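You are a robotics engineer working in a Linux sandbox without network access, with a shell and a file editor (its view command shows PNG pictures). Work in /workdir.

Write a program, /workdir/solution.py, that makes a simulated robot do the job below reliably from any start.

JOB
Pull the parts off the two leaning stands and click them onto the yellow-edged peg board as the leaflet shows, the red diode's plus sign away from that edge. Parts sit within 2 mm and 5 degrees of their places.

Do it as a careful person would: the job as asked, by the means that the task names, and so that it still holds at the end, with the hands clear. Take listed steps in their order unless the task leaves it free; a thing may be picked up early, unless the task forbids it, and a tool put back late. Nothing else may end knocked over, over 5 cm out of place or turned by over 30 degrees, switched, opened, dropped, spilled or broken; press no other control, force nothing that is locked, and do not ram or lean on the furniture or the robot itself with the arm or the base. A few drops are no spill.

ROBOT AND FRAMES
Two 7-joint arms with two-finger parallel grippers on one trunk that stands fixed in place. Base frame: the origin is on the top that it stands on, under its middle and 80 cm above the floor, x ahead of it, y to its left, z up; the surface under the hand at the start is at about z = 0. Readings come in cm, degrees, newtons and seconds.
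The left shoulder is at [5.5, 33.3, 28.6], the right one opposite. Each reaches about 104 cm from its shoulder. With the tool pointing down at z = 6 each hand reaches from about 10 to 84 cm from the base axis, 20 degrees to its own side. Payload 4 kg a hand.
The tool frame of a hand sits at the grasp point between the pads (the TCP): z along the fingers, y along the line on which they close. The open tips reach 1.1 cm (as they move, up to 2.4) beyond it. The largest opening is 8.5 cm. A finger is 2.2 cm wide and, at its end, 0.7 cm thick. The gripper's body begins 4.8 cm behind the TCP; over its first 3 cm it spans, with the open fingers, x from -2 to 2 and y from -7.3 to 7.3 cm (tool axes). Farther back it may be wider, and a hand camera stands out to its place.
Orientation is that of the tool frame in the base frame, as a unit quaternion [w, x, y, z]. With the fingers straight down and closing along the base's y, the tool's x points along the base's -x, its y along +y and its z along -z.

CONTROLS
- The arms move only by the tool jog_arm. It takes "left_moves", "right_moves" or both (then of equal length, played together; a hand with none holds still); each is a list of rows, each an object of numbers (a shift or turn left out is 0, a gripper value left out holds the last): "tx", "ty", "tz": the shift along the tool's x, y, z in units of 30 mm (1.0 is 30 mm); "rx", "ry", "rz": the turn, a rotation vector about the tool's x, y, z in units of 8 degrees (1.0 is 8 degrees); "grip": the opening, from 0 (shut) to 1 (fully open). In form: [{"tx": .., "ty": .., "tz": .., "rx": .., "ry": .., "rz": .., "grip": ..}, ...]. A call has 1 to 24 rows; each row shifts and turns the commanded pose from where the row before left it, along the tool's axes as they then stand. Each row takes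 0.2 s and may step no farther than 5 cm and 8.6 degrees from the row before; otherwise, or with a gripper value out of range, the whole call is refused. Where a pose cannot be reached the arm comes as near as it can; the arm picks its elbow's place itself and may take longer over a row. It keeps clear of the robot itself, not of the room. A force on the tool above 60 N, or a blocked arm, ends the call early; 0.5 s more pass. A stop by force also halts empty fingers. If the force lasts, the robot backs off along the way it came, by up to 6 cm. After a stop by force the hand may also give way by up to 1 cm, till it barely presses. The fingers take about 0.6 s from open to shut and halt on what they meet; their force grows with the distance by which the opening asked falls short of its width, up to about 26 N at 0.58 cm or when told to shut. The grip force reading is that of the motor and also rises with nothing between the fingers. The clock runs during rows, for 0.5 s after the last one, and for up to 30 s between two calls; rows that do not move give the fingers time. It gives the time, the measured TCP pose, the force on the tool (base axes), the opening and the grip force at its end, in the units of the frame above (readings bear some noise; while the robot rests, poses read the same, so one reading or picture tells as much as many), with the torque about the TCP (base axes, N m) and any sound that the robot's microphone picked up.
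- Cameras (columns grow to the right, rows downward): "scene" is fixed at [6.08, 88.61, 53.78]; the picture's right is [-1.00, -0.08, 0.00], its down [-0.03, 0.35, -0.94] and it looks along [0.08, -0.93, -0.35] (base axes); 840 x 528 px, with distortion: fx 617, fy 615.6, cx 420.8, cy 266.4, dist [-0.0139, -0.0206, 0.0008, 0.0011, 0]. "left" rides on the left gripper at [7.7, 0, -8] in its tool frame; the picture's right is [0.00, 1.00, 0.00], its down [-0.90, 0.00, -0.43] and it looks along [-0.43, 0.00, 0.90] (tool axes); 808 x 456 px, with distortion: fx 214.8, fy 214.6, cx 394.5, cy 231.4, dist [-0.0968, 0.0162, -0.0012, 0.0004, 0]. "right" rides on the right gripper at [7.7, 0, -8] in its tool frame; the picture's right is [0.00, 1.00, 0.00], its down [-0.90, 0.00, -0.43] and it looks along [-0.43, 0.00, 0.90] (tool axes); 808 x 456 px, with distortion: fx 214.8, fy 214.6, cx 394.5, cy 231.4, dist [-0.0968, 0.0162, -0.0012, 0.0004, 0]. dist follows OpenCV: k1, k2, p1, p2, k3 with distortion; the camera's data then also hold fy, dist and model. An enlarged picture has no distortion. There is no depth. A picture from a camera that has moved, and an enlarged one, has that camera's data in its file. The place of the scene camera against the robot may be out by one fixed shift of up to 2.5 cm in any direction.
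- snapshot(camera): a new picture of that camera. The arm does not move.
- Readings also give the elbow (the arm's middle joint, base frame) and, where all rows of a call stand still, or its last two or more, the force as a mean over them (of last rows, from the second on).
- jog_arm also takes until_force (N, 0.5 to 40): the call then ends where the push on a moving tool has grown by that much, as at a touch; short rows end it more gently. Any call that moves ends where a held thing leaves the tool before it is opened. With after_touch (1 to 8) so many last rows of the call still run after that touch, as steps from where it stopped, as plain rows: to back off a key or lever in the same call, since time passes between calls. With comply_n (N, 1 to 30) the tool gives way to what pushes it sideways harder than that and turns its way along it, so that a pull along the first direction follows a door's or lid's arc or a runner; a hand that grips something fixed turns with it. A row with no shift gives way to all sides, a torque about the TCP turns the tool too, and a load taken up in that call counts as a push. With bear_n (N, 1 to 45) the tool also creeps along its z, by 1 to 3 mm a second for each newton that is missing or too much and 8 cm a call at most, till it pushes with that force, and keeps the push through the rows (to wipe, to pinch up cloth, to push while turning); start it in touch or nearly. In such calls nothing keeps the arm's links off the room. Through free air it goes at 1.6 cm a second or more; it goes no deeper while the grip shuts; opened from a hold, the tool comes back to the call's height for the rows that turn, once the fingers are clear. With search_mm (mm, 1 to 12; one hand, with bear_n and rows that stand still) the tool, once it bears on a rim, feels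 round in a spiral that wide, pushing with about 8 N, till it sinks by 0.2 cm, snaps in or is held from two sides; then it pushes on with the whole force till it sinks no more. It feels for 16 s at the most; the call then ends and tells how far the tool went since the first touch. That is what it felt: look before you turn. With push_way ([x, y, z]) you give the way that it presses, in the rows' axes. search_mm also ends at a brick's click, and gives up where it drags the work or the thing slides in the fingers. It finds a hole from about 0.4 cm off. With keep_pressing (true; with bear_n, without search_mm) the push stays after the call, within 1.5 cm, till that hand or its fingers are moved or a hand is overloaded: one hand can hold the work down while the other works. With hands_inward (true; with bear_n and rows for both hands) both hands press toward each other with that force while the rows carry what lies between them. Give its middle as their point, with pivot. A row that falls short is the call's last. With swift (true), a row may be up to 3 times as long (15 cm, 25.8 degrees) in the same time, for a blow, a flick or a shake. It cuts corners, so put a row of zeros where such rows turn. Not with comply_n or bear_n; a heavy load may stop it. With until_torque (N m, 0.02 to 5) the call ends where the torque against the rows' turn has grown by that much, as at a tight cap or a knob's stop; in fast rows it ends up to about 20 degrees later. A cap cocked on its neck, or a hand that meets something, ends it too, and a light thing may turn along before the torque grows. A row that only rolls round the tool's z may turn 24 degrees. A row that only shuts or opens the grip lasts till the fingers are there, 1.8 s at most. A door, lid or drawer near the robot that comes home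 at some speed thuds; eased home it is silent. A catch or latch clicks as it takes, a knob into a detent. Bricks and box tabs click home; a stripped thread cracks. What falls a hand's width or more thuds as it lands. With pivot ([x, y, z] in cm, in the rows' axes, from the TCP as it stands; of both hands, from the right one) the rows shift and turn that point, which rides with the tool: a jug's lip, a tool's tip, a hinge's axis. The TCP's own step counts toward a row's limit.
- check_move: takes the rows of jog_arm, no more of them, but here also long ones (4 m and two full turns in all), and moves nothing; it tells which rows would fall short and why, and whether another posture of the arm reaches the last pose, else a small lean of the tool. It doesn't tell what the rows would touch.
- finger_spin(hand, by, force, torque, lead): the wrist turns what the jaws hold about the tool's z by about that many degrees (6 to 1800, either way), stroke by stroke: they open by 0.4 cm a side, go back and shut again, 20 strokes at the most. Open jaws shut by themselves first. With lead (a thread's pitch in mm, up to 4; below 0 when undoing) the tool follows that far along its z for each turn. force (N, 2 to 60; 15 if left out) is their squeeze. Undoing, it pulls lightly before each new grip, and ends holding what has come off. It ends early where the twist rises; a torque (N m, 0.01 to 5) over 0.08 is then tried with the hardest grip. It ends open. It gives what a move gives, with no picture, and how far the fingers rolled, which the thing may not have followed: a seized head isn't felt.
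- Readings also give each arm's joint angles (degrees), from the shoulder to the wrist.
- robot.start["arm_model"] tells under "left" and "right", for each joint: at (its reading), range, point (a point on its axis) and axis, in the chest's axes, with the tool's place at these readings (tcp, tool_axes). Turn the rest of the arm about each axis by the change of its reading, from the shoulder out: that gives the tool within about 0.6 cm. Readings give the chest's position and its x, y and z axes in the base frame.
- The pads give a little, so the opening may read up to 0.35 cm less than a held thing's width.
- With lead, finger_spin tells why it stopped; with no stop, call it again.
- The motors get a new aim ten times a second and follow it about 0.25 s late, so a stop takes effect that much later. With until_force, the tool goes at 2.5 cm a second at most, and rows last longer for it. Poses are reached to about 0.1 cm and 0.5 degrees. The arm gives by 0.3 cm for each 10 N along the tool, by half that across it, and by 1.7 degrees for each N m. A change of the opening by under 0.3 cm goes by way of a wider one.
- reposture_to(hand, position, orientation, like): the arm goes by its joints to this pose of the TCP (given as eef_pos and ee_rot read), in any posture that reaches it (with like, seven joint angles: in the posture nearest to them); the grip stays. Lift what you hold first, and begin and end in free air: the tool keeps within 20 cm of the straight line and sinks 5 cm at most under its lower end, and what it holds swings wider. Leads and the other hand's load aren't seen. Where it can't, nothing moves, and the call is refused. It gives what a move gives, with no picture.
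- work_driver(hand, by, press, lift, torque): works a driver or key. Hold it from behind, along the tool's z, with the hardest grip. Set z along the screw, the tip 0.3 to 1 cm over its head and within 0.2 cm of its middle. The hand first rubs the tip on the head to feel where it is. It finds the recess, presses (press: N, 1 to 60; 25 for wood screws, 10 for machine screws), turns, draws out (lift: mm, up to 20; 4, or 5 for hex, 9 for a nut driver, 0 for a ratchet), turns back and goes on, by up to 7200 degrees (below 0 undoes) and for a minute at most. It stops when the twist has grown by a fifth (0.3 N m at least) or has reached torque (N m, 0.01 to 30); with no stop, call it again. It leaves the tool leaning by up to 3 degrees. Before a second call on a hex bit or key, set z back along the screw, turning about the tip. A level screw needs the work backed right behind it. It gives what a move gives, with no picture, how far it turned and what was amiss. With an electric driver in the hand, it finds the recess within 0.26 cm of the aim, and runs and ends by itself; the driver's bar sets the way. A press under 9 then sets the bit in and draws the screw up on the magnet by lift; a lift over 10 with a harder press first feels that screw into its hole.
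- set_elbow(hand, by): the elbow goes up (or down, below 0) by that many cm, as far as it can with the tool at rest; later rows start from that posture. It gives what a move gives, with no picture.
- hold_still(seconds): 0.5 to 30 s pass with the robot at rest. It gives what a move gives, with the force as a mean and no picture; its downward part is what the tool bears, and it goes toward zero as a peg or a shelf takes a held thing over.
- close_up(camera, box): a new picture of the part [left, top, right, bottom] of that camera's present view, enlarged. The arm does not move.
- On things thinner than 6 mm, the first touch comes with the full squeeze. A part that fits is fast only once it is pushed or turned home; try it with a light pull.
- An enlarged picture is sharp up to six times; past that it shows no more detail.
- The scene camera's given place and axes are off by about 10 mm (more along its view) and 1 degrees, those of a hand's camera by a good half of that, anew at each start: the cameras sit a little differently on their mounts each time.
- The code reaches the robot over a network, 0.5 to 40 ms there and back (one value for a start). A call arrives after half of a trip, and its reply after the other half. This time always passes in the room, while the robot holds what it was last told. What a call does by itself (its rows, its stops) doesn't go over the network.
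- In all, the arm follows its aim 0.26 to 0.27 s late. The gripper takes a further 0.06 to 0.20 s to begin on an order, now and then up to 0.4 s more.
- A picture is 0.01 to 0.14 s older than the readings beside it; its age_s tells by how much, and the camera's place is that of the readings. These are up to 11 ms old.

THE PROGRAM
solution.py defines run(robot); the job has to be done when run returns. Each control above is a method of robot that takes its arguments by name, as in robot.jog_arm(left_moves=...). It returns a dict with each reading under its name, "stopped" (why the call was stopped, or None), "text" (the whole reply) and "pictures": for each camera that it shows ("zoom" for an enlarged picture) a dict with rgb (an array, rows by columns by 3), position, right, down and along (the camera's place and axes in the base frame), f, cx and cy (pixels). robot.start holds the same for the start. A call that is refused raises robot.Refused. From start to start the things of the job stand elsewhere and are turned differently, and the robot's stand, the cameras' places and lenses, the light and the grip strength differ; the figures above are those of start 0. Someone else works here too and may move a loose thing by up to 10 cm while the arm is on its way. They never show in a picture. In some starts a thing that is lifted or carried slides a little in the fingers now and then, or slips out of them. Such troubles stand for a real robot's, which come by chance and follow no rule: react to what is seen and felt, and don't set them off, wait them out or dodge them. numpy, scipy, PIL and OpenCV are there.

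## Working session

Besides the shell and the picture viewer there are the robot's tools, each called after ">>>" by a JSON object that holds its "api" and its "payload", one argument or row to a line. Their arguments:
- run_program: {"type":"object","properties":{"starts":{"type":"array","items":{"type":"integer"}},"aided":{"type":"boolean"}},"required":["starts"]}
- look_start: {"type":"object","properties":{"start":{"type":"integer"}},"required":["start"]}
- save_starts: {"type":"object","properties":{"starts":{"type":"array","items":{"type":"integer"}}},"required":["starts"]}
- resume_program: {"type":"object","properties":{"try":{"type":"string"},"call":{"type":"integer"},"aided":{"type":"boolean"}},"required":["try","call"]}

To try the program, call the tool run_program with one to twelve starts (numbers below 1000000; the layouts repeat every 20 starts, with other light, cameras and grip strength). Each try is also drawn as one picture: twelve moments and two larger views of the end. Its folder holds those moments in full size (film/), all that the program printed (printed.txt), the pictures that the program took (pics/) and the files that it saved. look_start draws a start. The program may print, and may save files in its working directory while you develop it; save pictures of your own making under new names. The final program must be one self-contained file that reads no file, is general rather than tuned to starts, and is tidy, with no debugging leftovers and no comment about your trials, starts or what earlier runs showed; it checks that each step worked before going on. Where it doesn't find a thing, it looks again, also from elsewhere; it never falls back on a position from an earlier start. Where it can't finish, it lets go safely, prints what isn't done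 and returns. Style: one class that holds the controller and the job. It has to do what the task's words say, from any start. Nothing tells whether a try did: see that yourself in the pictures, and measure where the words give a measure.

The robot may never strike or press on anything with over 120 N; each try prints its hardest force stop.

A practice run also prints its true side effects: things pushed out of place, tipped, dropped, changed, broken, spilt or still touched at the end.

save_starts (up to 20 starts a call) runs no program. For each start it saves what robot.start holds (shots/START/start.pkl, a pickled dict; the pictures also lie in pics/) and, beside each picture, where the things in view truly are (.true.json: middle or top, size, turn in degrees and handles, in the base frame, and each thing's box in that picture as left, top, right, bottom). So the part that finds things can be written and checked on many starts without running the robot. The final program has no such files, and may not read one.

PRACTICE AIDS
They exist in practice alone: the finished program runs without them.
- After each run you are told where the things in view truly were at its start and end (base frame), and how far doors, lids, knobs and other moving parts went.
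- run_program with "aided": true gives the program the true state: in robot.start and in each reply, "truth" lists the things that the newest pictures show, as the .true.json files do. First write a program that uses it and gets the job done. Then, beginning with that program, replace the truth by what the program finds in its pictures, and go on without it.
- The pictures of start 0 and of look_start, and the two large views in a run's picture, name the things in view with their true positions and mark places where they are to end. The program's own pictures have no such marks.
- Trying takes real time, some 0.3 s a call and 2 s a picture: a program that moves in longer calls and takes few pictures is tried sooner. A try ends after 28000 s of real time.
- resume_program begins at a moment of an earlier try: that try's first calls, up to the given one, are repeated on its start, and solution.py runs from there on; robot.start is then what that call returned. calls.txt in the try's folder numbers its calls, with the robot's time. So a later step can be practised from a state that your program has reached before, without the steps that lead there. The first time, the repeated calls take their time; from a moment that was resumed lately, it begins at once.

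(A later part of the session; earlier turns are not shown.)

```bash
cd /workdir; ls; wc -l src/*.py; cat build.sh; cat f1.txt 2>/dev/null | tail -20; ps aux | grep python | head
```

```text
base.py
build.sh
cal0.py
cal1.py
cases.py
cs
dev.py
devlib.py
e1.py
e2.py
e3.py
e4.py
e5.py
e6.py
e7.py
e8.py
e9.py
ev.sh
f0.txt
f1.txt
feas.py
feas2.py
gd.py
geo.pkl
geo1.py
geo2.py
grips.pkl
kin.py
lf
lg.sh
mont.py
off.py
pics
runs
s77.pkl
shots
slim.py
solution.py
src
src_bak1
src_bak2
st1_0.pkl
st1_1.pkl
start0
t1.py
t10.py
t11.py
t12.py
t13.py
t14.py
t15.py
t16.py
t17.py
t18.py
t19.py
t2.py
t20.py
t21.py
t22.py
t23.py
t24.py
t25.py
t26.py
t27.py
t28.py
t29.py
t3.py
t30.py
t31.py
t32.py
t33.py
t34.py
t35.py
t36.py
t37.py
t38.py
t39.py
t4.py
t5.py
t6.py
t7.py
t8.py
t9.py
truth.py
util.py
v
  535 src/a_geo.py
  150 src/b_arm.py
  836 src/c_class.py
   69 src/x_dev.py
 1590 total
#!/bin/bash
# build.sh [main-expression | file.py]
cd /workdir
cat src/[a-w]_*.py src/x_dev.py > solution.py
if [ -f "$1" ]; then cat "$1" >> solution.py; else echo "def MAIN(d): ${1:-d.build()}" >> solution.py; fi
python -c "import ast;ast.parse(open('/workdir/solution.py').read())"
134 fuse 0.00 0.59[ 21  23   2 -90   0  14] 0.54 0.45 0.00 0.22 0.48 0.50 0.38
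agent     5589  0.0  0.0   4320  2684 ?        S    20:59   0:00 grep python
```

```bash
cd /workdir; cat src/a_geo.py
```

```text
"""Builds the leaflet's press-stud circuit on the yellow-edged peg board.

Lengths are in cm and poses are 4 x 4 matrices.  A peg plate (the board or a
stand) has its origin amid its pegs, level with the rims of its octagonal holes;
x counts the columns and y the rows.  The board's yellow edge runs before row 0.
A part has its origin amid its underside and x along its length.
"""
from collections import Counter
from itertools import chain, islice, product
from operator import itemgetter
from types import SimpleNamespace as Record

import cv2
import numpy as np
from scipy.ndimage import gaussian_filter1d
from scipy.spatial.transform import Rotation

PITCH = 2.8  # from peg to peg
THICK = 0.65  # a part's body, and so one level of the circuit
SEAT, PEG_TOP = 0.11, 0.36  # a plate's top and its pegs', over the rims of its holes
BOARD_HEIGHT, BOARD_HOLES = 1.08, (6, 6)
YELLOW_EDGE = 10.55  # from the board's origin
STAND_HEIGHT, STAND_HOLES, STAND_TILT = 8.6, (4, 7), 38
LEAFLET_TILT = 62

# The leaflet's steps: kind, column, row, level, heading.  The diode's plus sign is at its -x end.
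CIRCUIT = [
    ("supply", 0.5, 1, 0, 90), ("fuse", 4, 0, 0, 0), ("sounder", 4, 3, 0, 90),
    ("resistor", 6, 1, 0, 90), ("long link", 3, 6, 0, 0), ("medium link", 6, 5, 0, 90),
    ("medium link", 2, 0, 1, 0), ("long link", 1, 4, 1, 90), ("diode", 6, 3, 1, -90),
    ("medium link", 4, 5, 1, 90), ("medium link", 4, 1, 1, 90),
    ("short link", 5.5, 6, 1, 0), ("short link", 5.5, 0, 1, 0),
]

HANDS = ("left", "right")
UP = np.array([0.0, 0.0, 1.0])
DOWN = np.diag([-1.0, 1.0, -1.0, 1.0])  # the fingers straight down, the camera on the -x side
EITHER_WAY = np.array([np.eye(4), np.diag([-1.0, -1.0, 1.0, 1.0])])  # as it is, and turned end for end
FULL_OPENING = 8.5
UPPER_ARM, FOREARM, WRIST_TO_TCP = 42.1, 31.4, 31.0
SWIVELS = np.radians([0, -20, 20, -40, 40])  # of the elbow, from its highest place
TILTS = (0, 12, -12, 24, -24, 36, -36, -42, 46)  # of the hand on a part; above 0 its camera is on the upper side
HANDS_APART = 2.7  # along a part that passes from one to the other
TIP_GAP = 0.18  # from the lowest corner of a finger to the underside of the part that it holds
DEEP_GAP = -0.15  # the same in a surer grip, with which a part cannot be pressed on


# ---------------------------------------------------------------- poses

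def unit(v):
    return v / (np.linalg.norm(v, axis=-1, keepdims=True) + 1e-12)


def nudge(v):
    """Poses from shifts and rotation vectors, six numbers each."""
    v = np.array(v, float)
    pose = np.tile(np.eye(4), v.shape[:-1] + (1, 1))
    pose[..., :3, :3] = Rotation.from_rotvec(v[..., 3:]).as_matrix()
    pose[..., :3, 3] = v[..., :3]
    return pose


def shift(x, y, z):
    return nudge([x, y, z, 0, 0, 0])


def turn(axis, degrees):
    return nudge(np.eye(6)[3 + "xyz".index(axis)] * np.radians(degrees))


def offset(a, b):
    """The shift and rotation vector from pose a to pose b, in a's axes."""
    step = np.linalg.inv(a) @ b
    return np.concatenate([step[..., :3, 3], Rotation.from_matrix(step[..., :3, :3]).as_rotvec()], -1)


def kinship(pose, poses):
    """From 1 for the same pose down to 0 for a much different one."""
    way = offset(pose, poses)
    return np.exp(-(way[:, 3:] ** 2).sum(1) - (way[:, :3] ** 2).sum(1) / 400)


def transform(pose, points):
    return np.asarray(points, float) @ np.swapaxes(pose[..., :3, :3], -1, -2) + pose[..., None, :3, 3]


def line(a, b, step):
    """Poses from just after a up to b, at most a step or 7.5 degrees apart."""
    move = offset(a, b)
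    count = int(max(np.linalg.norm(move[:3]) / step, np.linalg.norm(move[3:]) / np.radians(7.5))) + 1
    return a @ nudge(np.arange(1, count + 1)[:, None] / count * move)


def rows_through(start, poses):
    """The rows of jog_arm that lead from a pose through the given ones."""
    steps = offset(np.concatenate([[start], poses[:-1]]), poses) / np.repeat([3, np.radians(8)], 3)
    return [dict(zip(("tx", "ty", "tz", "rx", "ry", "rz"), step)) for step in steps.tolist()]


def level(board):
    """The board's pose as it would be flat on the table."""
    return shift(*board[:2, 3], BOARD_HEIGHT) @ turn("z", np.degrees(np.arctan2(board[1, 0], board[0, 0])))


def grid(xs, ys, z=0.0):
    x, y = np.meshgrid(xs, ys)
    return np.stack([x, y, np.full(x.shape, z)], -1)


def lattice(columns, rows):
    """A centred lattice of the pegs' pitch."""
    return grid(np.arange(columns) - (columns - 1) / 2, np.arange(rows) - (rows - 1) / 2) * PITCH


# ---------------------------------------------------------------- the parts

def contour(corners, height, foot):
    """Points along a polygon: x, y, z, the normal that leaves the part's face, and the z of the
    edge that shows when this normal points at the camera (nan if then it is hidden)."""
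    corners, points = np.array(corners, float), []
    for a, b in zip(corners, np.roll(corners, -1, 0)):
        count = max(1, round(np.linalg.norm(b - a) / 0.25))
        x, y = unit(b - a)
        points += [[*(a + (b - a) * (i + 0.5) / count), height, y, -x, foot] for i in range(count)]
    return np.array(points)


def disc(x, y, radius=0.41, height=THICK + 0.02):
    angles = np.arange(12) * -np.pi / 6
    return contour(np.c_[x + radius * np.cos(angles), y + radius * np.sin(angles)], height, np.nan)


def make_kind(half, tone, edges, bump, holds, label=None, roll=0, axis=THICK / 2):
    """How a part looks and is held with one of its faces up.

    half: half length and width; tone: what sets the face off in a picture; bump: what stands out
    from the body; holds: where along it to grip; label: the middle and half size of a
    printed patch whose like at the other end is blank; roll: how far it is from upright;
    axis: the height of the line about which it is rolled.
    """
    return Record(half=np.array(half), tone=tone, edges=np.concatenate(edges), bump=bump, holds=holds,
                  label=label, roll=roll, axis=axis)


def make_link(count, label):
    """A link upright, upside down and on its side."""
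    studs = lattice(count, 1)[0, :, 0]
    end = studs[-1] + 0.68
    side = [(x + dx, y) for x in studs for dx, y in ((-0.8, -0.49), (-0.33, -0.69), (0.33, -0.69), (0.8, -0.49))]
    side = np.array([(-end, -0.3)] + side[1:-1] + [(end, -0.3)])
    edges = [contour(np.r_[side, -side], THICK - 0.04, 0.08)] + [disc(x, 0) for x in studs]
    flank = [contour([(-end, -0.24), (end, -0.24), (end, 0.24), (-end, 0.24)], 1.2, 0.2)]
    bump = ([-end + 0.4, -0.25, 0], [end - 0.4, 0.25, 1.0])
    holds = (0, PITCH, -PITCH) if count > 2 else (HANDS_APART / 2, -HANDS_APART / 2)
    return [make_kind((end, 0.69), "green", edges, bump, holds if count > 2 else (0,), label),
            make_kind((end, 0.69), "green", edges, bump, holds, roll=180),
            make_kind((end, 0.55), "green", flank, bump, holds, roll=90, axis=0.69)]


def make_card(tone, label, width=1.03, studs=((-PITCH, 0), (PITCH, 0)), marks=(),
              bump=([-0.7, -0.7, 0], [0.7, 0.7, 1.3])):
    """A card upright, upside down and on edge; on edge, it is reckoned from 2 cm under its top."""
    inner = width - 0.11
    side = np.array([(-3.7, 0.53 - inner), (-3.16, -inner), (3.16, -inner), (3.7, 0.53 - inner)])
    face = contour(np.r_[side, -side], THICK, THICK)
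    face = face[~np.all((face[:, :2] > bump[0][:2]) & (face[:, :2] < np.add(bump[1][:2], 0.3)), axis=1)]
    side = side + np.sign(side) * 0.1
    sockets = [disc(x, y, 0.42, THICK - 0.1) for x in (-PITCH, 0, PITCH) for y in {studs[0][1], -studs[0][1]}]
    back = [contour(np.r_[side, -side], THICK - 0.1, 0.05), *sockets]
    front, holds = [face, *(disc(*stud) for stud in studs), *marks], (0, 2, -2)
    flank = contour([(-3.8, -0.27), (3.8, -0.27), (3.8, 0.27), (-3.8, 0.27)], 2.06, 2.06)
    flank[:, [2, 5]] -= np.maximum(np.abs(flank[:, :1]) - 3.25, 0)
    ends = [flank[flank[:, 3] != 0]] * 5  # weighted up, for they alone tell the flank from a long bright line
    x, y, z = np.abs(bump).max(0)
    return [make_kind((3.8, width), tone, front, bump, holds, label),
            make_kind((3.8, width), "light", back, ([-x, -y, THICK - z], [x, y, THICK]), holds, roll=180),
            make_kind((3.8, 0.55), "light", [flank, *ends], ([-3, -0.3, 2.06 - 2 * width], [3, 0.3, 2.06]),
                      holds if z < 2 else (), roll=90, axis=2.06 - width)]


# Each is looked for before those that it might pass for.
FACES = {
    "supply": make_card("warm", (-2.8, -1.4, 0.5, 0.5), 2.37, [(-2.8, -1.4), (2.8, -1.4), (-2.8, 1.4)],
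                        bump=([-2.2, -0.35, 0], [3.5, 2.3, 2.8])),
    "fuse": make_card("warm", (-1.5, -0.3, 0.8, 0.4), marks=[disc(0, 0)]),
    "diode": make_card("warm", (0.85, 0, 0.3, 0.3)),
    "sounder": make_card("dark", (-2.05, -0.55, 0.35, 0.2), marks=[disc(0, 0, 0.68, THICK + 0.35)]),
    "resistor": make_card("dark", (-1.75, -0.52, 0.6, 0.18)),
    "long link": make_link(5, (-1.4, 0, 0.6, 0.25)),
    "medium link": make_link(3, (-1.4, 0, 0.6, 0.25)),
    "short link": make_link(2, (0, 0, 0.6, 0.25)),
}
KINDS = {name: faces[0] for name, faces in FACES.items()}


def seats(step):
    """The poses on the board that fulfil a step of the circuit."""
    kind, column, row, level, heading = step
    pose = shift((column - 3) * PITCH, (row - 3) * PITCH, SEAT + level * THICK) @ turn("z", heading)
    return [pose, pose @ turn("z", 180)] if "link" in kind else [pose]


# ---------------------------------------------------------------- pictures

def camera_pose(picture):
    pose = shift(*picture["position"])
    pose[:3, :3] = Rotation.from_matrix(np.c_[picture["right"], picture["down"], picture["along"]]).as_matrix()
    return pose


def make_view(picture, mount):
    """A view of a picture; the mount is how the camera sits against its stated place."""
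    stated = camera_pose(picture)
    return Record(rgb=picture["rgb"], grey=picture["rgb"].mean(2, dtype=np.float32), dist=picture.get("dist", (0, 0)),
                  f=np.array([picture["f"], picture.get("fy", picture["f"])]),
                  centre=np.array([picture["cx"], picture["cy"]]) - 0.5, stated=stated, pose=stated @ mount, tones={})


def project(view, points):
    local = (points - view.pose[:3, 3]) @ view.pose[:3, :3]
    flat = np.clip(local[..., :2] / np.maximum(local[..., 2:], 1e-3), -50, 50)
    r2 = (flat ** 2).sum(-1, keepdims=True)
    return view.f * flat * (1 + view.dist[0] * r2 + view.dist[1] * r2 ** 2) + view.centre


def sample(view, image, points):
    """The image's values where the view shows a two-dimensional array of points; nan outside."""
    pixels = project(view, points).astype(np.float32)
    return cv2.remap(image, pixels[..., 0], pixels[..., 1], cv2.INTER_LINEAR, borderValue=(np.nan,) * 3)


def rectify(view, image, plane, half, scale):
    """The image as it would look from straight over a plane, at scale pixels to the cm."""
    xs, ys = (np.arange(-round(h * scale), round(h * scale) + 1) / scale for h in half)
    return sample(view, image, transform(plane, grid(xs, ys)))


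def toned(view, tone):
    """A channel in which the named colour is high."""
    if tone not in view.tones:
        red, green, blue = cv2.split(view.rgb.astype(np.float32))
        total = red + green + blue + 15
        view.tones.update(light=0.5 * np.log(total), dark=-0.25 * np.log(total),
                          green=np.maximum((green - red) / total, -0.03),
                          warm=(red - blue) / total, yellow=(np.minimum(red, green) - blue) / total)
    return view.tones[tone]


def misfit(pose, marks):
    """How far the rays to marks pass from their points on a body at a pose in the camera's axes."""
    local = np.linalg.inv(pose)
    eye, rays = local[:3, 3], marks[:, 5:] @ local[:3, :3].T
    hits = eye + rays * ((marks[:, 2] - eye[2]) / rays[:, 2])[:, None]
    return ((hits - marks[:, :3])[:, :2] * marks[:, 3:5]).sum(1)


def sightings(view, pose, points, normals, seen):
    """Marks for misfit: points of a body, the directions that count, and the rays to where they showed."""
    return np.c_[points, normals, transform(np.linalg.inv(view.pose) @ pose, seen)]


def solve(misses, v, noise, leeway):
    """The values that bring the misses to zero, outliers aside, each held to zero by its leeway."""
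    for _ in range(8):
        miss = misses(v)
        slopes = np.array([(misses(v + step) - miss) / 1e-5 for step in np.eye(len(v)) * 1e-5])
        weighted = slopes / (noise ** 2 + miss ** 2)
        v = v - np.linalg.solve(weighted @ slopes.T + np.diag(leeway ** -2), weighted @ miss + v / leeway ** 2)
    return v


def adjust(sights, expected, pose, noise, leeway, swell=1e-4):
    """The pose that best explains the marks of views, and their misses.

    It is held to the expected one by a leeway in cm and degrees; blur may move all edges outward by about swell.
    """
    def misses(v):
        moved = expected @ nudge(v[:6])
        return np.concatenate([misfit(np.linalg.inv(view.pose) @ moved, marks) for view, marks in sights]) - v[6]

    v = solve(misses, np.r_[offset(expected, pose), 0], noise, np.r_[leeway[:3], np.radians(leeway[3:]), swell])
    return expected @ nudge(v[:6]), np.abs(misses(v))


def find_holes(view, pose, holes, radius):
    """Which of the holes of a plate show within a radius of their places, and where in its plane."""
    scale, size, half = 20, 26, np.abs(holes).max(0)[:2].round() + 4
    x, y, _ = np.abs(np.moveaxis(grid(*[np.arange(-size, size + 1) / scale] * 2), -1, 0))
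    rim = np.exp(-((np.maximum(np.maximum(x, y), (x + y) / 2 ** 0.5) - 0.97) / 0.07) ** 2)
    top = np.nan_to_num(rectify(view, view.grey, pose, half, scale))
    lines = np.minimum(cv2.morphologyEx(top, cv2.MORPH_TOPHAT, np.ones((5, 5))), 60)
    match = cv2.matchTemplate(lines, rim.astype(np.float32), cv2.TM_CCOEFF_NORMED)
    reach, found, seen = round(radius * scale), [], []
    for index, hole in enumerate(holes):
        left, upper = np.round((hole[:2] + half) * scale).astype(int) - size - reach
        window = match[upper:upper + 2 * reach + 1, left:left + 2 * reach + 1]
        _, score, _, (u, v) = cv2.minMaxLoc(window)
        if score > 0.38 and 0 < min(u, v) and max(u, v) < 2 * reach:
            fine = [summit(*window[v, u - 1:u + 2]), summit(*window[v - 1:v + 2, u])]
            found.append(index)
            seen.append([*((np.array([left + u, upper + v]) + size + fine) / scale - half), 0])
    return found, np.array(seen)


def summit(before, middle, after):
    """The place of a parabola's top, from three samples a unit apart."""
    return np.clip((after - before) / (2 * (2 * middle - before - after) + 1e-9), -0.5, 0.5)


def fit_plate(view, expected, shape, radius, leeway):
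    """A plate's pose from its holes and the marks that agree with it, or None."""
    pose, holes = expected, lattice(*shape).reshape(-1, 3)
    for reach in (radius, max(0.3, radius / 2), 0.2):
        found, seen = find_holes(view, pose, holes, reach)
        if len(found) < 4:
            return None
        marks = np.concatenate([sightings(view, pose, holes[found], [axis] * len(found), seen) for axis in np.eye(2)])
        pose, misses = adjust([(view, marks)], expected, pose, reach / 10, leeway)
    good = misses.reshape(2, -1).max(0) < 0.06
    return Record(pose=pose, count=good.sum(), marks=marks[np.tile(good, 2)]) if good.sum() >= 4 else None


def recentre(view, pose, shape):
    """A plate's pose moved by whole pegs, if that takes in clearly more of the holes in view."""
    wide = lattice(shape[0] + 6, shape[1] + 6)
    present = np.zeros(wide.shape[:2])
    present.flat[find_holes(view, pose, wide.reshape(-1, 3), 0.2)[0]] = 1
    counts = np.lib.stride_tricks.sliding_window_view(present, shape[::-1]).sum((2, 3))
    counts[3, 3] += 1.5
    row, column = np.unravel_index(counts.argmax(), counts.shape)
    return pose @ shift((column - 3) * PITCH, (row - 3) * PITCH, 0)


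def find_plate(view, guess, shape):
    """A plate's fit from a rough guess, if most of it shows."""
    loose = (2, 2, 2, 3, 3, 10)
    for x, y in product((0, PITCH / 2), repeat=2):
        fit = fit_plate(view, guess @ shift(x, y, 0), shape, 1.3, loose)
        fit = fit and fit_plate(view, recentre(view, fit.pose, shape), shape, 0.4, loose)
        if fit and fit.count >= 0.33 * np.prod(shape):
            return fit
    return None


def fit_mount(seen, board):
    """The camera's mount and the board's pose that explain the marks of several views, and the worst view's miss."""
    flat = level(board)
    leeway = np.array([1, 1, 1, 0.02, 0.02, 0.02, 5, 5, 0.2, 0.01, 0.01, 0.3])

    def misses(v):
        return [misfit(np.linalg.inv(stated @ nudge(v[:6])) @ flat @ nudge(v[6:]), marks) for _, stated, marks in seen]

    v = solve(lambda v: np.concatenate(misses(v)), np.zeros(12), 0.15, leeway)
    return nudge(v[:6]), flat @ nudge(v[6:]), max(np.sqrt(np.mean(miss ** 2)) for miss in misses(v))


def board_guesses(view):
    """The poses that the board may have on either side of each long yellow strip in view."""
    scale, half, guesses = 5, np.array([50, 60]), []
    plane = shift(*view.pose[:2, 3], BOARD_HEIGHT)
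    yellow = np.nan_to_num(rectify(view, toned(view, "yellow"), plane, half, scale)) > 0.16
    for outline in cv2.findContours(yellow.astype(np.uint8), cv2.RETR_EXTERNAL, cv2.CHAIN_APPROX_NONE)[0]:
        middle, size, angle = cv2.minAreaRect(outline)
        if 13 < max(size) / scale < 24 and min(size) / scale < 3:
            strip = plane @ shift(*(np.array(middle) / scale - half), 0) @ turn("z", angle + 90 * (size[1] > size[0]))
            guesses += [strip @ turn("z", side) @ shift(0, YELLOW_EDGE, 0) for side in (0, 180)]
    return sorted(guesses, key=lambda pose: -pose[0, 3])


def has_yellow_edge(view, board):
    """Whether yellow shows along the board's front, and not along its back."""
    band = grid(np.arange(-8, 8.1, 0.5), np.arange(-0.6, 0.61, 0.1) - YELLOW_EDGE, SEAT)
    front, back = ((np.nan_to_num(sample(view, toned(view, "yellow"), transform(pose, band))) > 0.16).any(0).mean()
                   for pose in (board, board @ turn("z", 180)))
    return front > back + 0.25


def stand_guesses(view, around, leaflet):
    """Poses before the leaflet at which dark holes and light bars alternate as on a stand, likeliest first."""
    scale, half, border = 3, 24, 12
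    shade = cv2.GaussianBlur(toned(view, "dark"), (0, 0), 0.8)
    points = grid(lattice(4, 1)[0, :, 0], lattice(1, 15)[:, 0, 1] / 2)
    slope = shift(0, 0, STAND_HEIGHT) @ turn("x", STAND_TILT)
    layers = [rectify(view, shade, shift(*around[:2], z), [half + border] * 2, scale)
              for z in transform(slope, points[:, 0])[:, 2]]
    headings, side, scores = np.arange(-120, -59, 3), 2 * half * scale + 1, []
    for heading in headings:
        places = np.round((transform(turn("z", heading) @ slope, points)[..., :2] + border) * scale).astype(int)
        dark = np.array([[layer[v:v + side, u:u + side] for u, v in row] for layer, row in zip(layers, places)])
        contrast = dark[1::2] - np.maximum(dark[:-1:2], dark[2::2])
        scores.append(np.nan_to_num(np.clip(contrast, -0.02, 0.08)).mean((0, 1)))
    ground = grid(*(np.linspace(middle - half, middle + half, side) for middle in around[:2]))
    best = np.where(transform(np.linalg.inv(leaflet), ground)[..., 2] > 3, np.max(scores, 0), -1)
    for _ in range(2):
        u, v = cv2.minMaxLoc(best)[3]
        yield shift(*ground[v, u]) @ turn("z", headings[np.argmax([score[v, u] for score in scores])]) @ slope
        best[np.linalg.norm(ground - ground[v, u], axis=2) < 12] = -1


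def fit_leaflet(views, board):
    """The leaning plane behind the board on which the views agree best."""
    images = [cv2.GaussianBlur(view.grey, (0, 0), 1) - cv2.GaussianBlur(view.grey, (0, 0), 4) for view in views]
    sheet = grid(np.arange(-22, 22, 0.4), np.arange(0, 22, 0.4))

    def agreement(plane):
        prints = np.nan_to_num([np.tanh(sample(view, image, transform(plane, sheet)) / 15)
                                for view, image in zip(views, images)])
        return (prints.sum(0) ** 2).sum() - (prints ** 2).sum()

    return max((shift(board[0, 3] + distance, board[1, 3], 0) @ turn("z", heading) @ turn("x", LEAFLET_TILT)
                for distance in np.arange(11, 36, 0.5) for heading in np.arange(-111, -68, 3)), key=agreement)


def visible_edges(view, kind, pose):
    """The points and normals of a part's edges as they show from the camera."""
    edges = kind.edges.copy()
    eye = (np.linalg.inv(pose) @ view.pose)[:3, 3]
    facing = (unit(eye - edges[:, :3])[:, :2] * edges[:, 3:5]).sum(1)
    edges[:, 2] = np.where(facing > 0.3 * np.isnan(edges[:, 5]), edges[:, 5], edges[:, 2])
    edges = edges[~np.isnan(edges[:, 2])]
    return edges[:, :3], np.c_[edges[:, 3:5], np.zeros(len(edges))]


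def colour_ends(inner, outer):
    """How clearly a colour ends between an inner sample and outer ones, from 0 to 1; a third where they are unseen."""
    return np.nan_to_num(np.clip((inner - np.min(outer, 0)) / 0.08, 0, 1), nan=1 / 3)


def likeness(view, kind, poses, reach):
    """For each of many poses, the share of a part's edges at which its colour ends within reach."""
    image, (points, normals) = toned(view, kind.tone), visible_edges(view, kind, poses[len(poses) // 2])
    inner, *outer = (sample(view, image, transform(poses, points + normals * depth))
                     for depth in (-reach, *np.arange(0.05 - reach, reach + 0.06, 0.08)[1:]))
    return colour_ends(inner, outer).mean(1)


def edge_marks(view, kind, pose, reach):
    """Marks of the edges that show within reach of a part's, and how many were to be expected."""
    points, normals = visible_edges(view, kind, pose)
    depths = np.arange(-reach - 0.06, reach + 0.061, 0.015)
    profiles = sample(view, toned(view, kind.tone),
                      transform(pose, points[:, None] + normals[:, None] * depths[:, None]))
    shown = ~np.isnan(profiles).any(1)
    drops = -gaussian_filter1d(np.nan_to_num(profiles), 1.5, order=1, mode="nearest")
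    at = (drops * np.exp(-0.7 * (depths / reach) ** 2))[:, 1:-1].argmax(1) + 1
    around = [drops[np.arange(len(at)), at + i] for i in (-1, 0, 1)]
    seen = points + normals * (depths[at] + 0.015 * summit(*around))[:, None]
    marks = sightings(view, pose, points, normals[:, :2], seen)
    return marks[shown & (around[1] > 0.005)], max(shown.sum(), 0.6 * len(shown))


def fit_part(views, kind, expected, leeway, pose):
    """A part's pose from its edges and a guess, and the share of the edges in view that agree with it."""
    for reach in (0.3, 0.15, 0.1):
        marks, counts = zip(*(edge_marks(view, kind, pose, reach) for view in views))
        if sum(map(len, marks)) < 15:
            return expected, 0.0
        pose, misses = adjust(list(zip(views, marks)), expected, pose, max(0.04, reach / 4), leeway, 0.04)
    return pose, (misses < 0.05).sum() / sum(counts)


def spot_part(view, kind, expected, leeway, free=(0, 1, 5)):
    """Like fit_part, for a part that may be well off the expected pose in the free ones of its six ways to move."""
    steps = np.array([0.2, 0.2, 0.15, 3, 3, 3])
    counts = np.where(np.isin(range(6), free), 2.6 * np.array(leeway) // steps, 0)
    moves = np.array(list(product(*(np.arange(-count, count + 1) for count in counts)))) * steps
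    poses = expected @ nudge(np.c_[moves[:, :3], np.radians(moves[:, 3:])])
    scores = sum(likeness(view, kind, poses, reach) for reach in (0.2, 0.1))
    likeliest = poses[np.argsort(scores - 0.03 * np.linalg.norm(moves / leeway, axis=1))[-4:]]
    return max((fit_part([view], kind, expected, leeway, pose) for pose in (expected, *likeliest)), key=itemgetter(1))


def print_contrast(view, kind, pose):
    """How much the tone varies where a part at a pose would have its label."""
    x, y, length, width = kind.label
    patch = grid(x + np.linspace(-length, length, 25), y + np.linspace(-width, width, 15), THICK)
    return np.nan_to_num(sample(view, toned(view, kind.tone), transform(pose, patch)).std())


def read_heading(views, kind, pose):
    """The pose, or the same turned end for end, as the part's printed label tells."""
    return max((pose, pose @ turn("z", 180)), key=lambda p: sum(print_contrast(view, kind, p) for view in views))


def read_face(views, name, pose):
    """Whether a flat part is upright or upside down, as its print tells, and its pose."""
    upright, underside = FACES[name][:2]
    pose = read_heading(views, upright, pose)
    printed = np.median([print_contrast(view, upright, pose) for view in views]) > 0.025
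    return upright if printed else underside, pose


def without(view, parts):
    """The view with parts, given as kinds and poses, blanked out."""
    blank = np.zeros(view.grey.shape, np.uint8)
    for kind, pose in parts:
        corners = transform(pose, list(product(*zip(-kind.half - 0.1, kind.half + 0.1), (0, THICK))))
        if (transform(np.linalg.inv(view.pose), corners)[:, 2] > 3).all():
            cv2.fillConvexPoly(blank, cv2.convexHull(project(view, corners).round().astype(np.int32)), 1)
    return Record(**{**vars(view), "rgb": np.where(blank[..., None], np.float32("nan"), view.rgb), "tones": {}})


def sweep(view, kind, plane, half):
    """The poses on a square of a plane at which a part's outline fits better than close by."""
    scale, border = 6, 7
    side, image = 2 * half * scale + 1, toned(view, kind.tone)
    ground = grid(*[np.linspace(-half - border, half + border, side + 2 * border * scale)] * 2,
                  np.median(kind.edges[:, 2]))
    top = sample(view, image, transform(plane, ground))
    ends = []
    for angle in np.arange(16) * np.pi / 8:
        inner, *outer = (cv2.warpAffine(top, np.c_[np.eye(2), -depth * scale * np.array([np.cos(angle), np.sin(angle)])],
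                                        top.shape) for depth in (-0.22, -0.05, 0.1, 0.25))
        ends.append(colour_ends(inner, outer))
    headings, scores = np.radians(np.arange(0, 360, 4)), []
    for turned in nudge(headings[:, None] * np.r_[0, 0, 0, UP]):
        places = np.round((transform(turned, kind.edges[:, :3])[:, :2] + border) * scale).astype(int)
        x, y = turned[:2, :2] @ kind.edges[:, 3:5].T
        ways = np.round(np.arctan2(y, x) * 8 / np.pi).astype(int)
        scores.append(sum(ends[way][v:v + side, u:u + side] for way, (u, v) in zip(ways, places)) / len(ways))
    moves = np.zeros((side, side, 6))
    moves[..., :3], moves[..., 5] = grid(*[np.linspace(-half, half, side)] * 2), headings[np.argmax(scores, 0)]
    best = np.max(scores, 0)
    peaks = (best == cv2.dilate(best, np.ones((9, 9)))) & (best > 0.5)
    return plane @ nudge(moves[peaks])


def home_in(views, kind, guess):
    """Like fit_part, from a guess that may be off by a centimetre and tilted."""
    pose, spread, dice = guess, np.array([0.4, 0.4, 0.7, 0.25, 0.2, 0.06]), np.random.default_rng(0)
    for reach in (0.4, 0.3, 0.3, 0.2, 0.2):
        moves = dice.normal(size=(1200, 6)) * spread
        best = moves[sum(likeness(view, kind, pose @ nudge(moves), reach) for view in views).argsort()[-40:]]
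        pose, spread = pose @ nudge(best.mean(0)), 1.3 * best.std(0)
    return fit_part(views, kind, pose, (0.3, 0.3, 0.3, 8, 5, 3), pose)
```

```bash
cd /workdir; cat src/b_arm.py
```

```text
# ---------------------------------------------------------------- the hand and what it may hit

def tip_reach(opening):
    """How far the fingertips stand beyond the TCP."""
    return np.sqrt(5.7 ** 2 - (opening / 2 - 0.58) ** 2) - 3.26


def hand_shape(opening):
    """Balls (x, y, z, radius) that outline the hand; those at the fingers' ends are bare points."""
    side, tip, knuckle = opening / 2, tip_reach(opening), 5.4 + 0.12 * opening
    quarter = [(1.1, side + y, tip - z, 0) for z in (0, 0.5, 1, 1.6, 2.3) for y in (0, min(0.7 + 0.8 * z, 1.4))]
    quarter += [(0.4, side + 0.7, tip, 0), (0.5, side + 0.7, tip - 3.4, 0.9), (0.6, side + 2.3, tip - 4.8, 1.2),
                (0.9, (knuckle + side + 2.3) / 2, -4.6, 1.45), (1.1, knuckle, -6.7, 1.25), (1, knuckle - 1.3, -8.2, 1.4)]
    body = [(0, 0, z, 4.3) for z in range(-27, -11, 3)] + [(0, 0, -31, 4.9), (-3.3, 0, -9.5, 2.9), (5, 0, -11.5, 1.6)]
    body += [(x, y * sign, z, 2.6) for x, y, z in ((7.9, 1.2, -9.4), (6, 2.8, -15)) for sign in (-1, 1)]
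    return np.concatenate([np.array(quarter) * (x, y, 1, 1) for x in (-1, 1) for y in (-1, 1)] + [body])


def bulk(opening):
    """The balls of the hand that lie behind its fingers."""
    shape = hand_shape(opening)
    return shape[shape[:, 2] < -4]


def part_shape(kind, pose):
    """Bare points that outline a part at a pose."""
    length, width = kind.half - 0.1
    points = [*grid(np.linspace(-length, length, 9), (-width, width)).reshape(-1, 3), *product(*zip(*kind.bump))]
    return np.c_[transform(pose, points), np.zeros(len(points))]


def block(pose, low, high, radius=0):
    """A box between two corners, swollen by a radius."""
    return np.linalg.inv(pose @ shift(*np.add(low, high) / 2)), np.subtract(high, low) / 2, radius


def rod(a, b, radius):
    pose, way = shift(*a), np.subtract(b, a)
    pose[:3, :3] = Rotation.align_vectors([way], [UP])[0].as_matrix()
    return block(pose, (0, 0, 0), UP * np.linalg.norm(way), radius)


def gaps(poses, shape, solids):
    """For each pose, the least distance from a shape to the solids."""
    inverses, halves, radii = (np.array(column, np.float32) for column in zip(*solids))
    least = [[]]
    for first in range(0, len(poses), 40):
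        points = transform(poses[first:first + 40], shape[:, :3]).astype(np.float32)
        over = [np.abs(points @ inverses[:, i, :3].T + inverses[:, i, 3]) - halves[:, i] for i in range(3)]
        outside = np.sqrt(sum(np.maximum(part, 0) ** 2 for part in over))
        distance = np.where(outside > 0, outside, np.maximum.reduce(over)) - radii
        least.append((distance.min(2) - shape[:, 3]).min(1))
    return np.concatenate(least)


def within(poses, solids):
    """For each pose, whether its origin lies in one of the solids."""
    return gaps(poses, np.zeros((1, 4)), solids) < -0.05


def joint_angles(shoulder, poses, swivel=0.0):
    """A Gen3 arm's joint angles in degrees for tool poses, with the elbow swivelled from its highest place."""
    wrist = poses[:, :3, 3] - WRIST_TO_TCP * poses[:, :3, 2] - shoulder
    along, span = unit(wrist), np.linalg.norm(wrist, axis=1, keepdims=True)
    high = unit(UP - along * along[:, 2:])
    foot = np.minimum((UPPER_ARM ** 2 - FOREARM ** 2 + span ** 2) / (2 * span), UPPER_ARM - 1e-3)
    out = np.cos(swivel) * high + np.sin(swivel) * np.cross(along, high)
    elbow = foot * along + np.sqrt(UPPER_ARM ** 2 - foot ** 2) * out
    links = [np.broadcast_to(UP, wrist.shape), unit(elbow), unit(wrist - elbow), poses[:, :3, 2]]
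    bends = [unit(np.cross(a, b)) for a, b in zip(links, links[1:])]
    bends[0] *= np.sign((bends[0] * bends[1]).sum(1, keepdims=True))
    hinges = [np.array([0, 1, 0]), *bends, -poses[:, :3, 1]]
    mirror = np.sign(shoulder[1]) * np.array([-1, 1, 1, 1])

    def angle(a, b, axis):
        return np.degrees(np.arctan2((np.cross(a, b) * axis).sum(1), (a * b).sum(1)))

    angles = np.zeros((len(poses), 7))
    angles[:, ::2] = np.transpose([angle(*triple) for triple in zip(hinges, hinges[1:], links)]) * mirror
    angles[:, 1::2] = np.transpose([angle(*triple) for triple in zip(links, links[1:], bends)])
    return angles


def in_reach(shoulder, poses):
    wrist = poses[:, :3, 3] - WRIST_TO_TCP * poses[:, :3, 2] - shoulder
    span = np.linalg.norm(wrist, axis=1)
    bend = np.min([joint_angles(shoulder, poses, swivel)[:, 5] for swivel in SWIVELS], 0)
    return (span > 25.3) & (span < 72.5) & (np.hypot(*wrist.T[:2]) > 14) & (bend < 114)


def strain(shoulder, poses):
    """How awkward poses are: near the stops of the wrist and the elbow, or leaning far."""
    angles = joint_angles(shoulder, poses)
    return (angles[:, 6] / 150) ** 4 + ((angles[:, 3] - 88) / 58) ** 4 + 4 * (1 + poses[:, 2, 2]) ** 2


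def swing(shoulder, start, goal, roll):
    """Poses on the straight way to a goal; the wrist's last joint, now at roll, turns evenly within its stops."""
    share = np.linspace(0, 1, 400)[:, None]
    lean = Rotation.align_vectors([goal[:3, 2]], [start[:3, 2]])[0].as_rotvec()
    poses = nudge(share * np.r_[0, 0, 0, lean]) @ start
    poses[:, :3, 3] = start[:3, 3] + share * (goal - start)[:3, 3]
    rolls = np.unwrap([roll, *joint_angles(shoulder, poses)[:, 6]], period=360)[1:, None]
    last = joint_angles(shoulder, goal[None])[0, 6] + np.array([-360, 0, 360])
    last = min(last[np.abs(last) < 184], key=lambda angle: abs(angle - rolls[0]))
    twist = np.radians(rolls[0] + share * (last - rolls[0]) - rolls) * np.sign(shoulder[1])
    poses = poses @ nudge(twist * np.r_[0, 0, 0, UP])
    steps = np.linalg.norm(offset(poses[:-1], poses[1:]).reshape(-1, 2, 3), axis=2)
    rows = np.cumsum((steps / (3, np.radians(6.6))).max(1))
    poses = poses[1 + np.searchsorted(rows, np.linspace(0, rows[-1], int(rows[-1]) + 2)[1:]).clip(max=len(rows) - 1)]
    return np.concatenate([line(a, b, 4) for a, b in zip([start, *poses], poses)])


def make_grasp(kind, heading, hold, tilt, gap):
    """A way to hold a part: the tool's pose on it, the width between the fingers, and a cost."""
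    lengthwise = heading % 180 > 0
    width = 2 * kind.half[0 if lengthwise else 1]
    slope = np.tan(np.radians(abs(tilt))) + 1e-6
    corner = min(1.1, (1 / slope - slope) / 6)  # so that the patch of contact is centred
    side = np.copysign(1, tilt)
    pose = (shift(hold, 0, gap) @ turn("z", heading) @ shift(side * corner, 0, 0) @ turn("y", tilt) @ DOWN
            @ shift(side * 1.1, 0, -tip_reach(width)))
    return Record(pose=pose, width=width, opening=width + 0.8, lengthwise=lengthwise, hold=hold, tilt=tilt, gap=gap,
                  key=(heading, hold, tilt), cost=max(0.5 * tilt, -1.2 * tilt) + 15 * lengthwise + 25 * (hold != 0))


def grasps(kind):
    ways = [*product((0, 180), kind.holds, TILTS), *product((90, 270), (0,), TILTS)]
    found = [make_grasp(kind, *way, DEEP_GAP if kind.roll == 180 else TIP_GAP) for way in ways]
    return [grasp for grasp in found if grasp.width < FULL_OPENING - 0.7]


LOW_THINGS = block(np.eye(4), (-200, -200, 0), (200, 200, 3.5))  # the board and its parts, wherever they are
TRAVEL_GAP = 1.5
ASIDE = np.array(sorted(product((0, 3, -3, 7, -7, 12, -12), repeat=2), key=np.linalg.norm))
AHEAD = (30, 15, 0)  # where the search for the board begins
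MEETING_DISTANCE, MEETING_HEIGHT = 39, 34  # at which a part passes from hand to hand
PULL, HOVER = 1.0, 1.9  # how far a part is drawn off its pegs; how high it waits over its seat
REGRIP_COST, LAST_RESORT = 45, 300
SQUEEZE, STRAY_SQUEEZE = 0.3, 1.0  # how far the hand's generous outline may overlap its surroundings in a grasp
PRESS_FORCE = 12
ATTEMPTS = 30
SURE = 0.68  # the score above which a stray part counts as found
UNSEEN = (0, None, None)  # the score, kind and pose of a part that isn't found
LOOSE = (0.6, 0.6, 0.15, 0.5, 1.5, 8)  # the leeway of a part that is not on pegs


def pose_of(part):
    return part.plate.pose @ part.place
```

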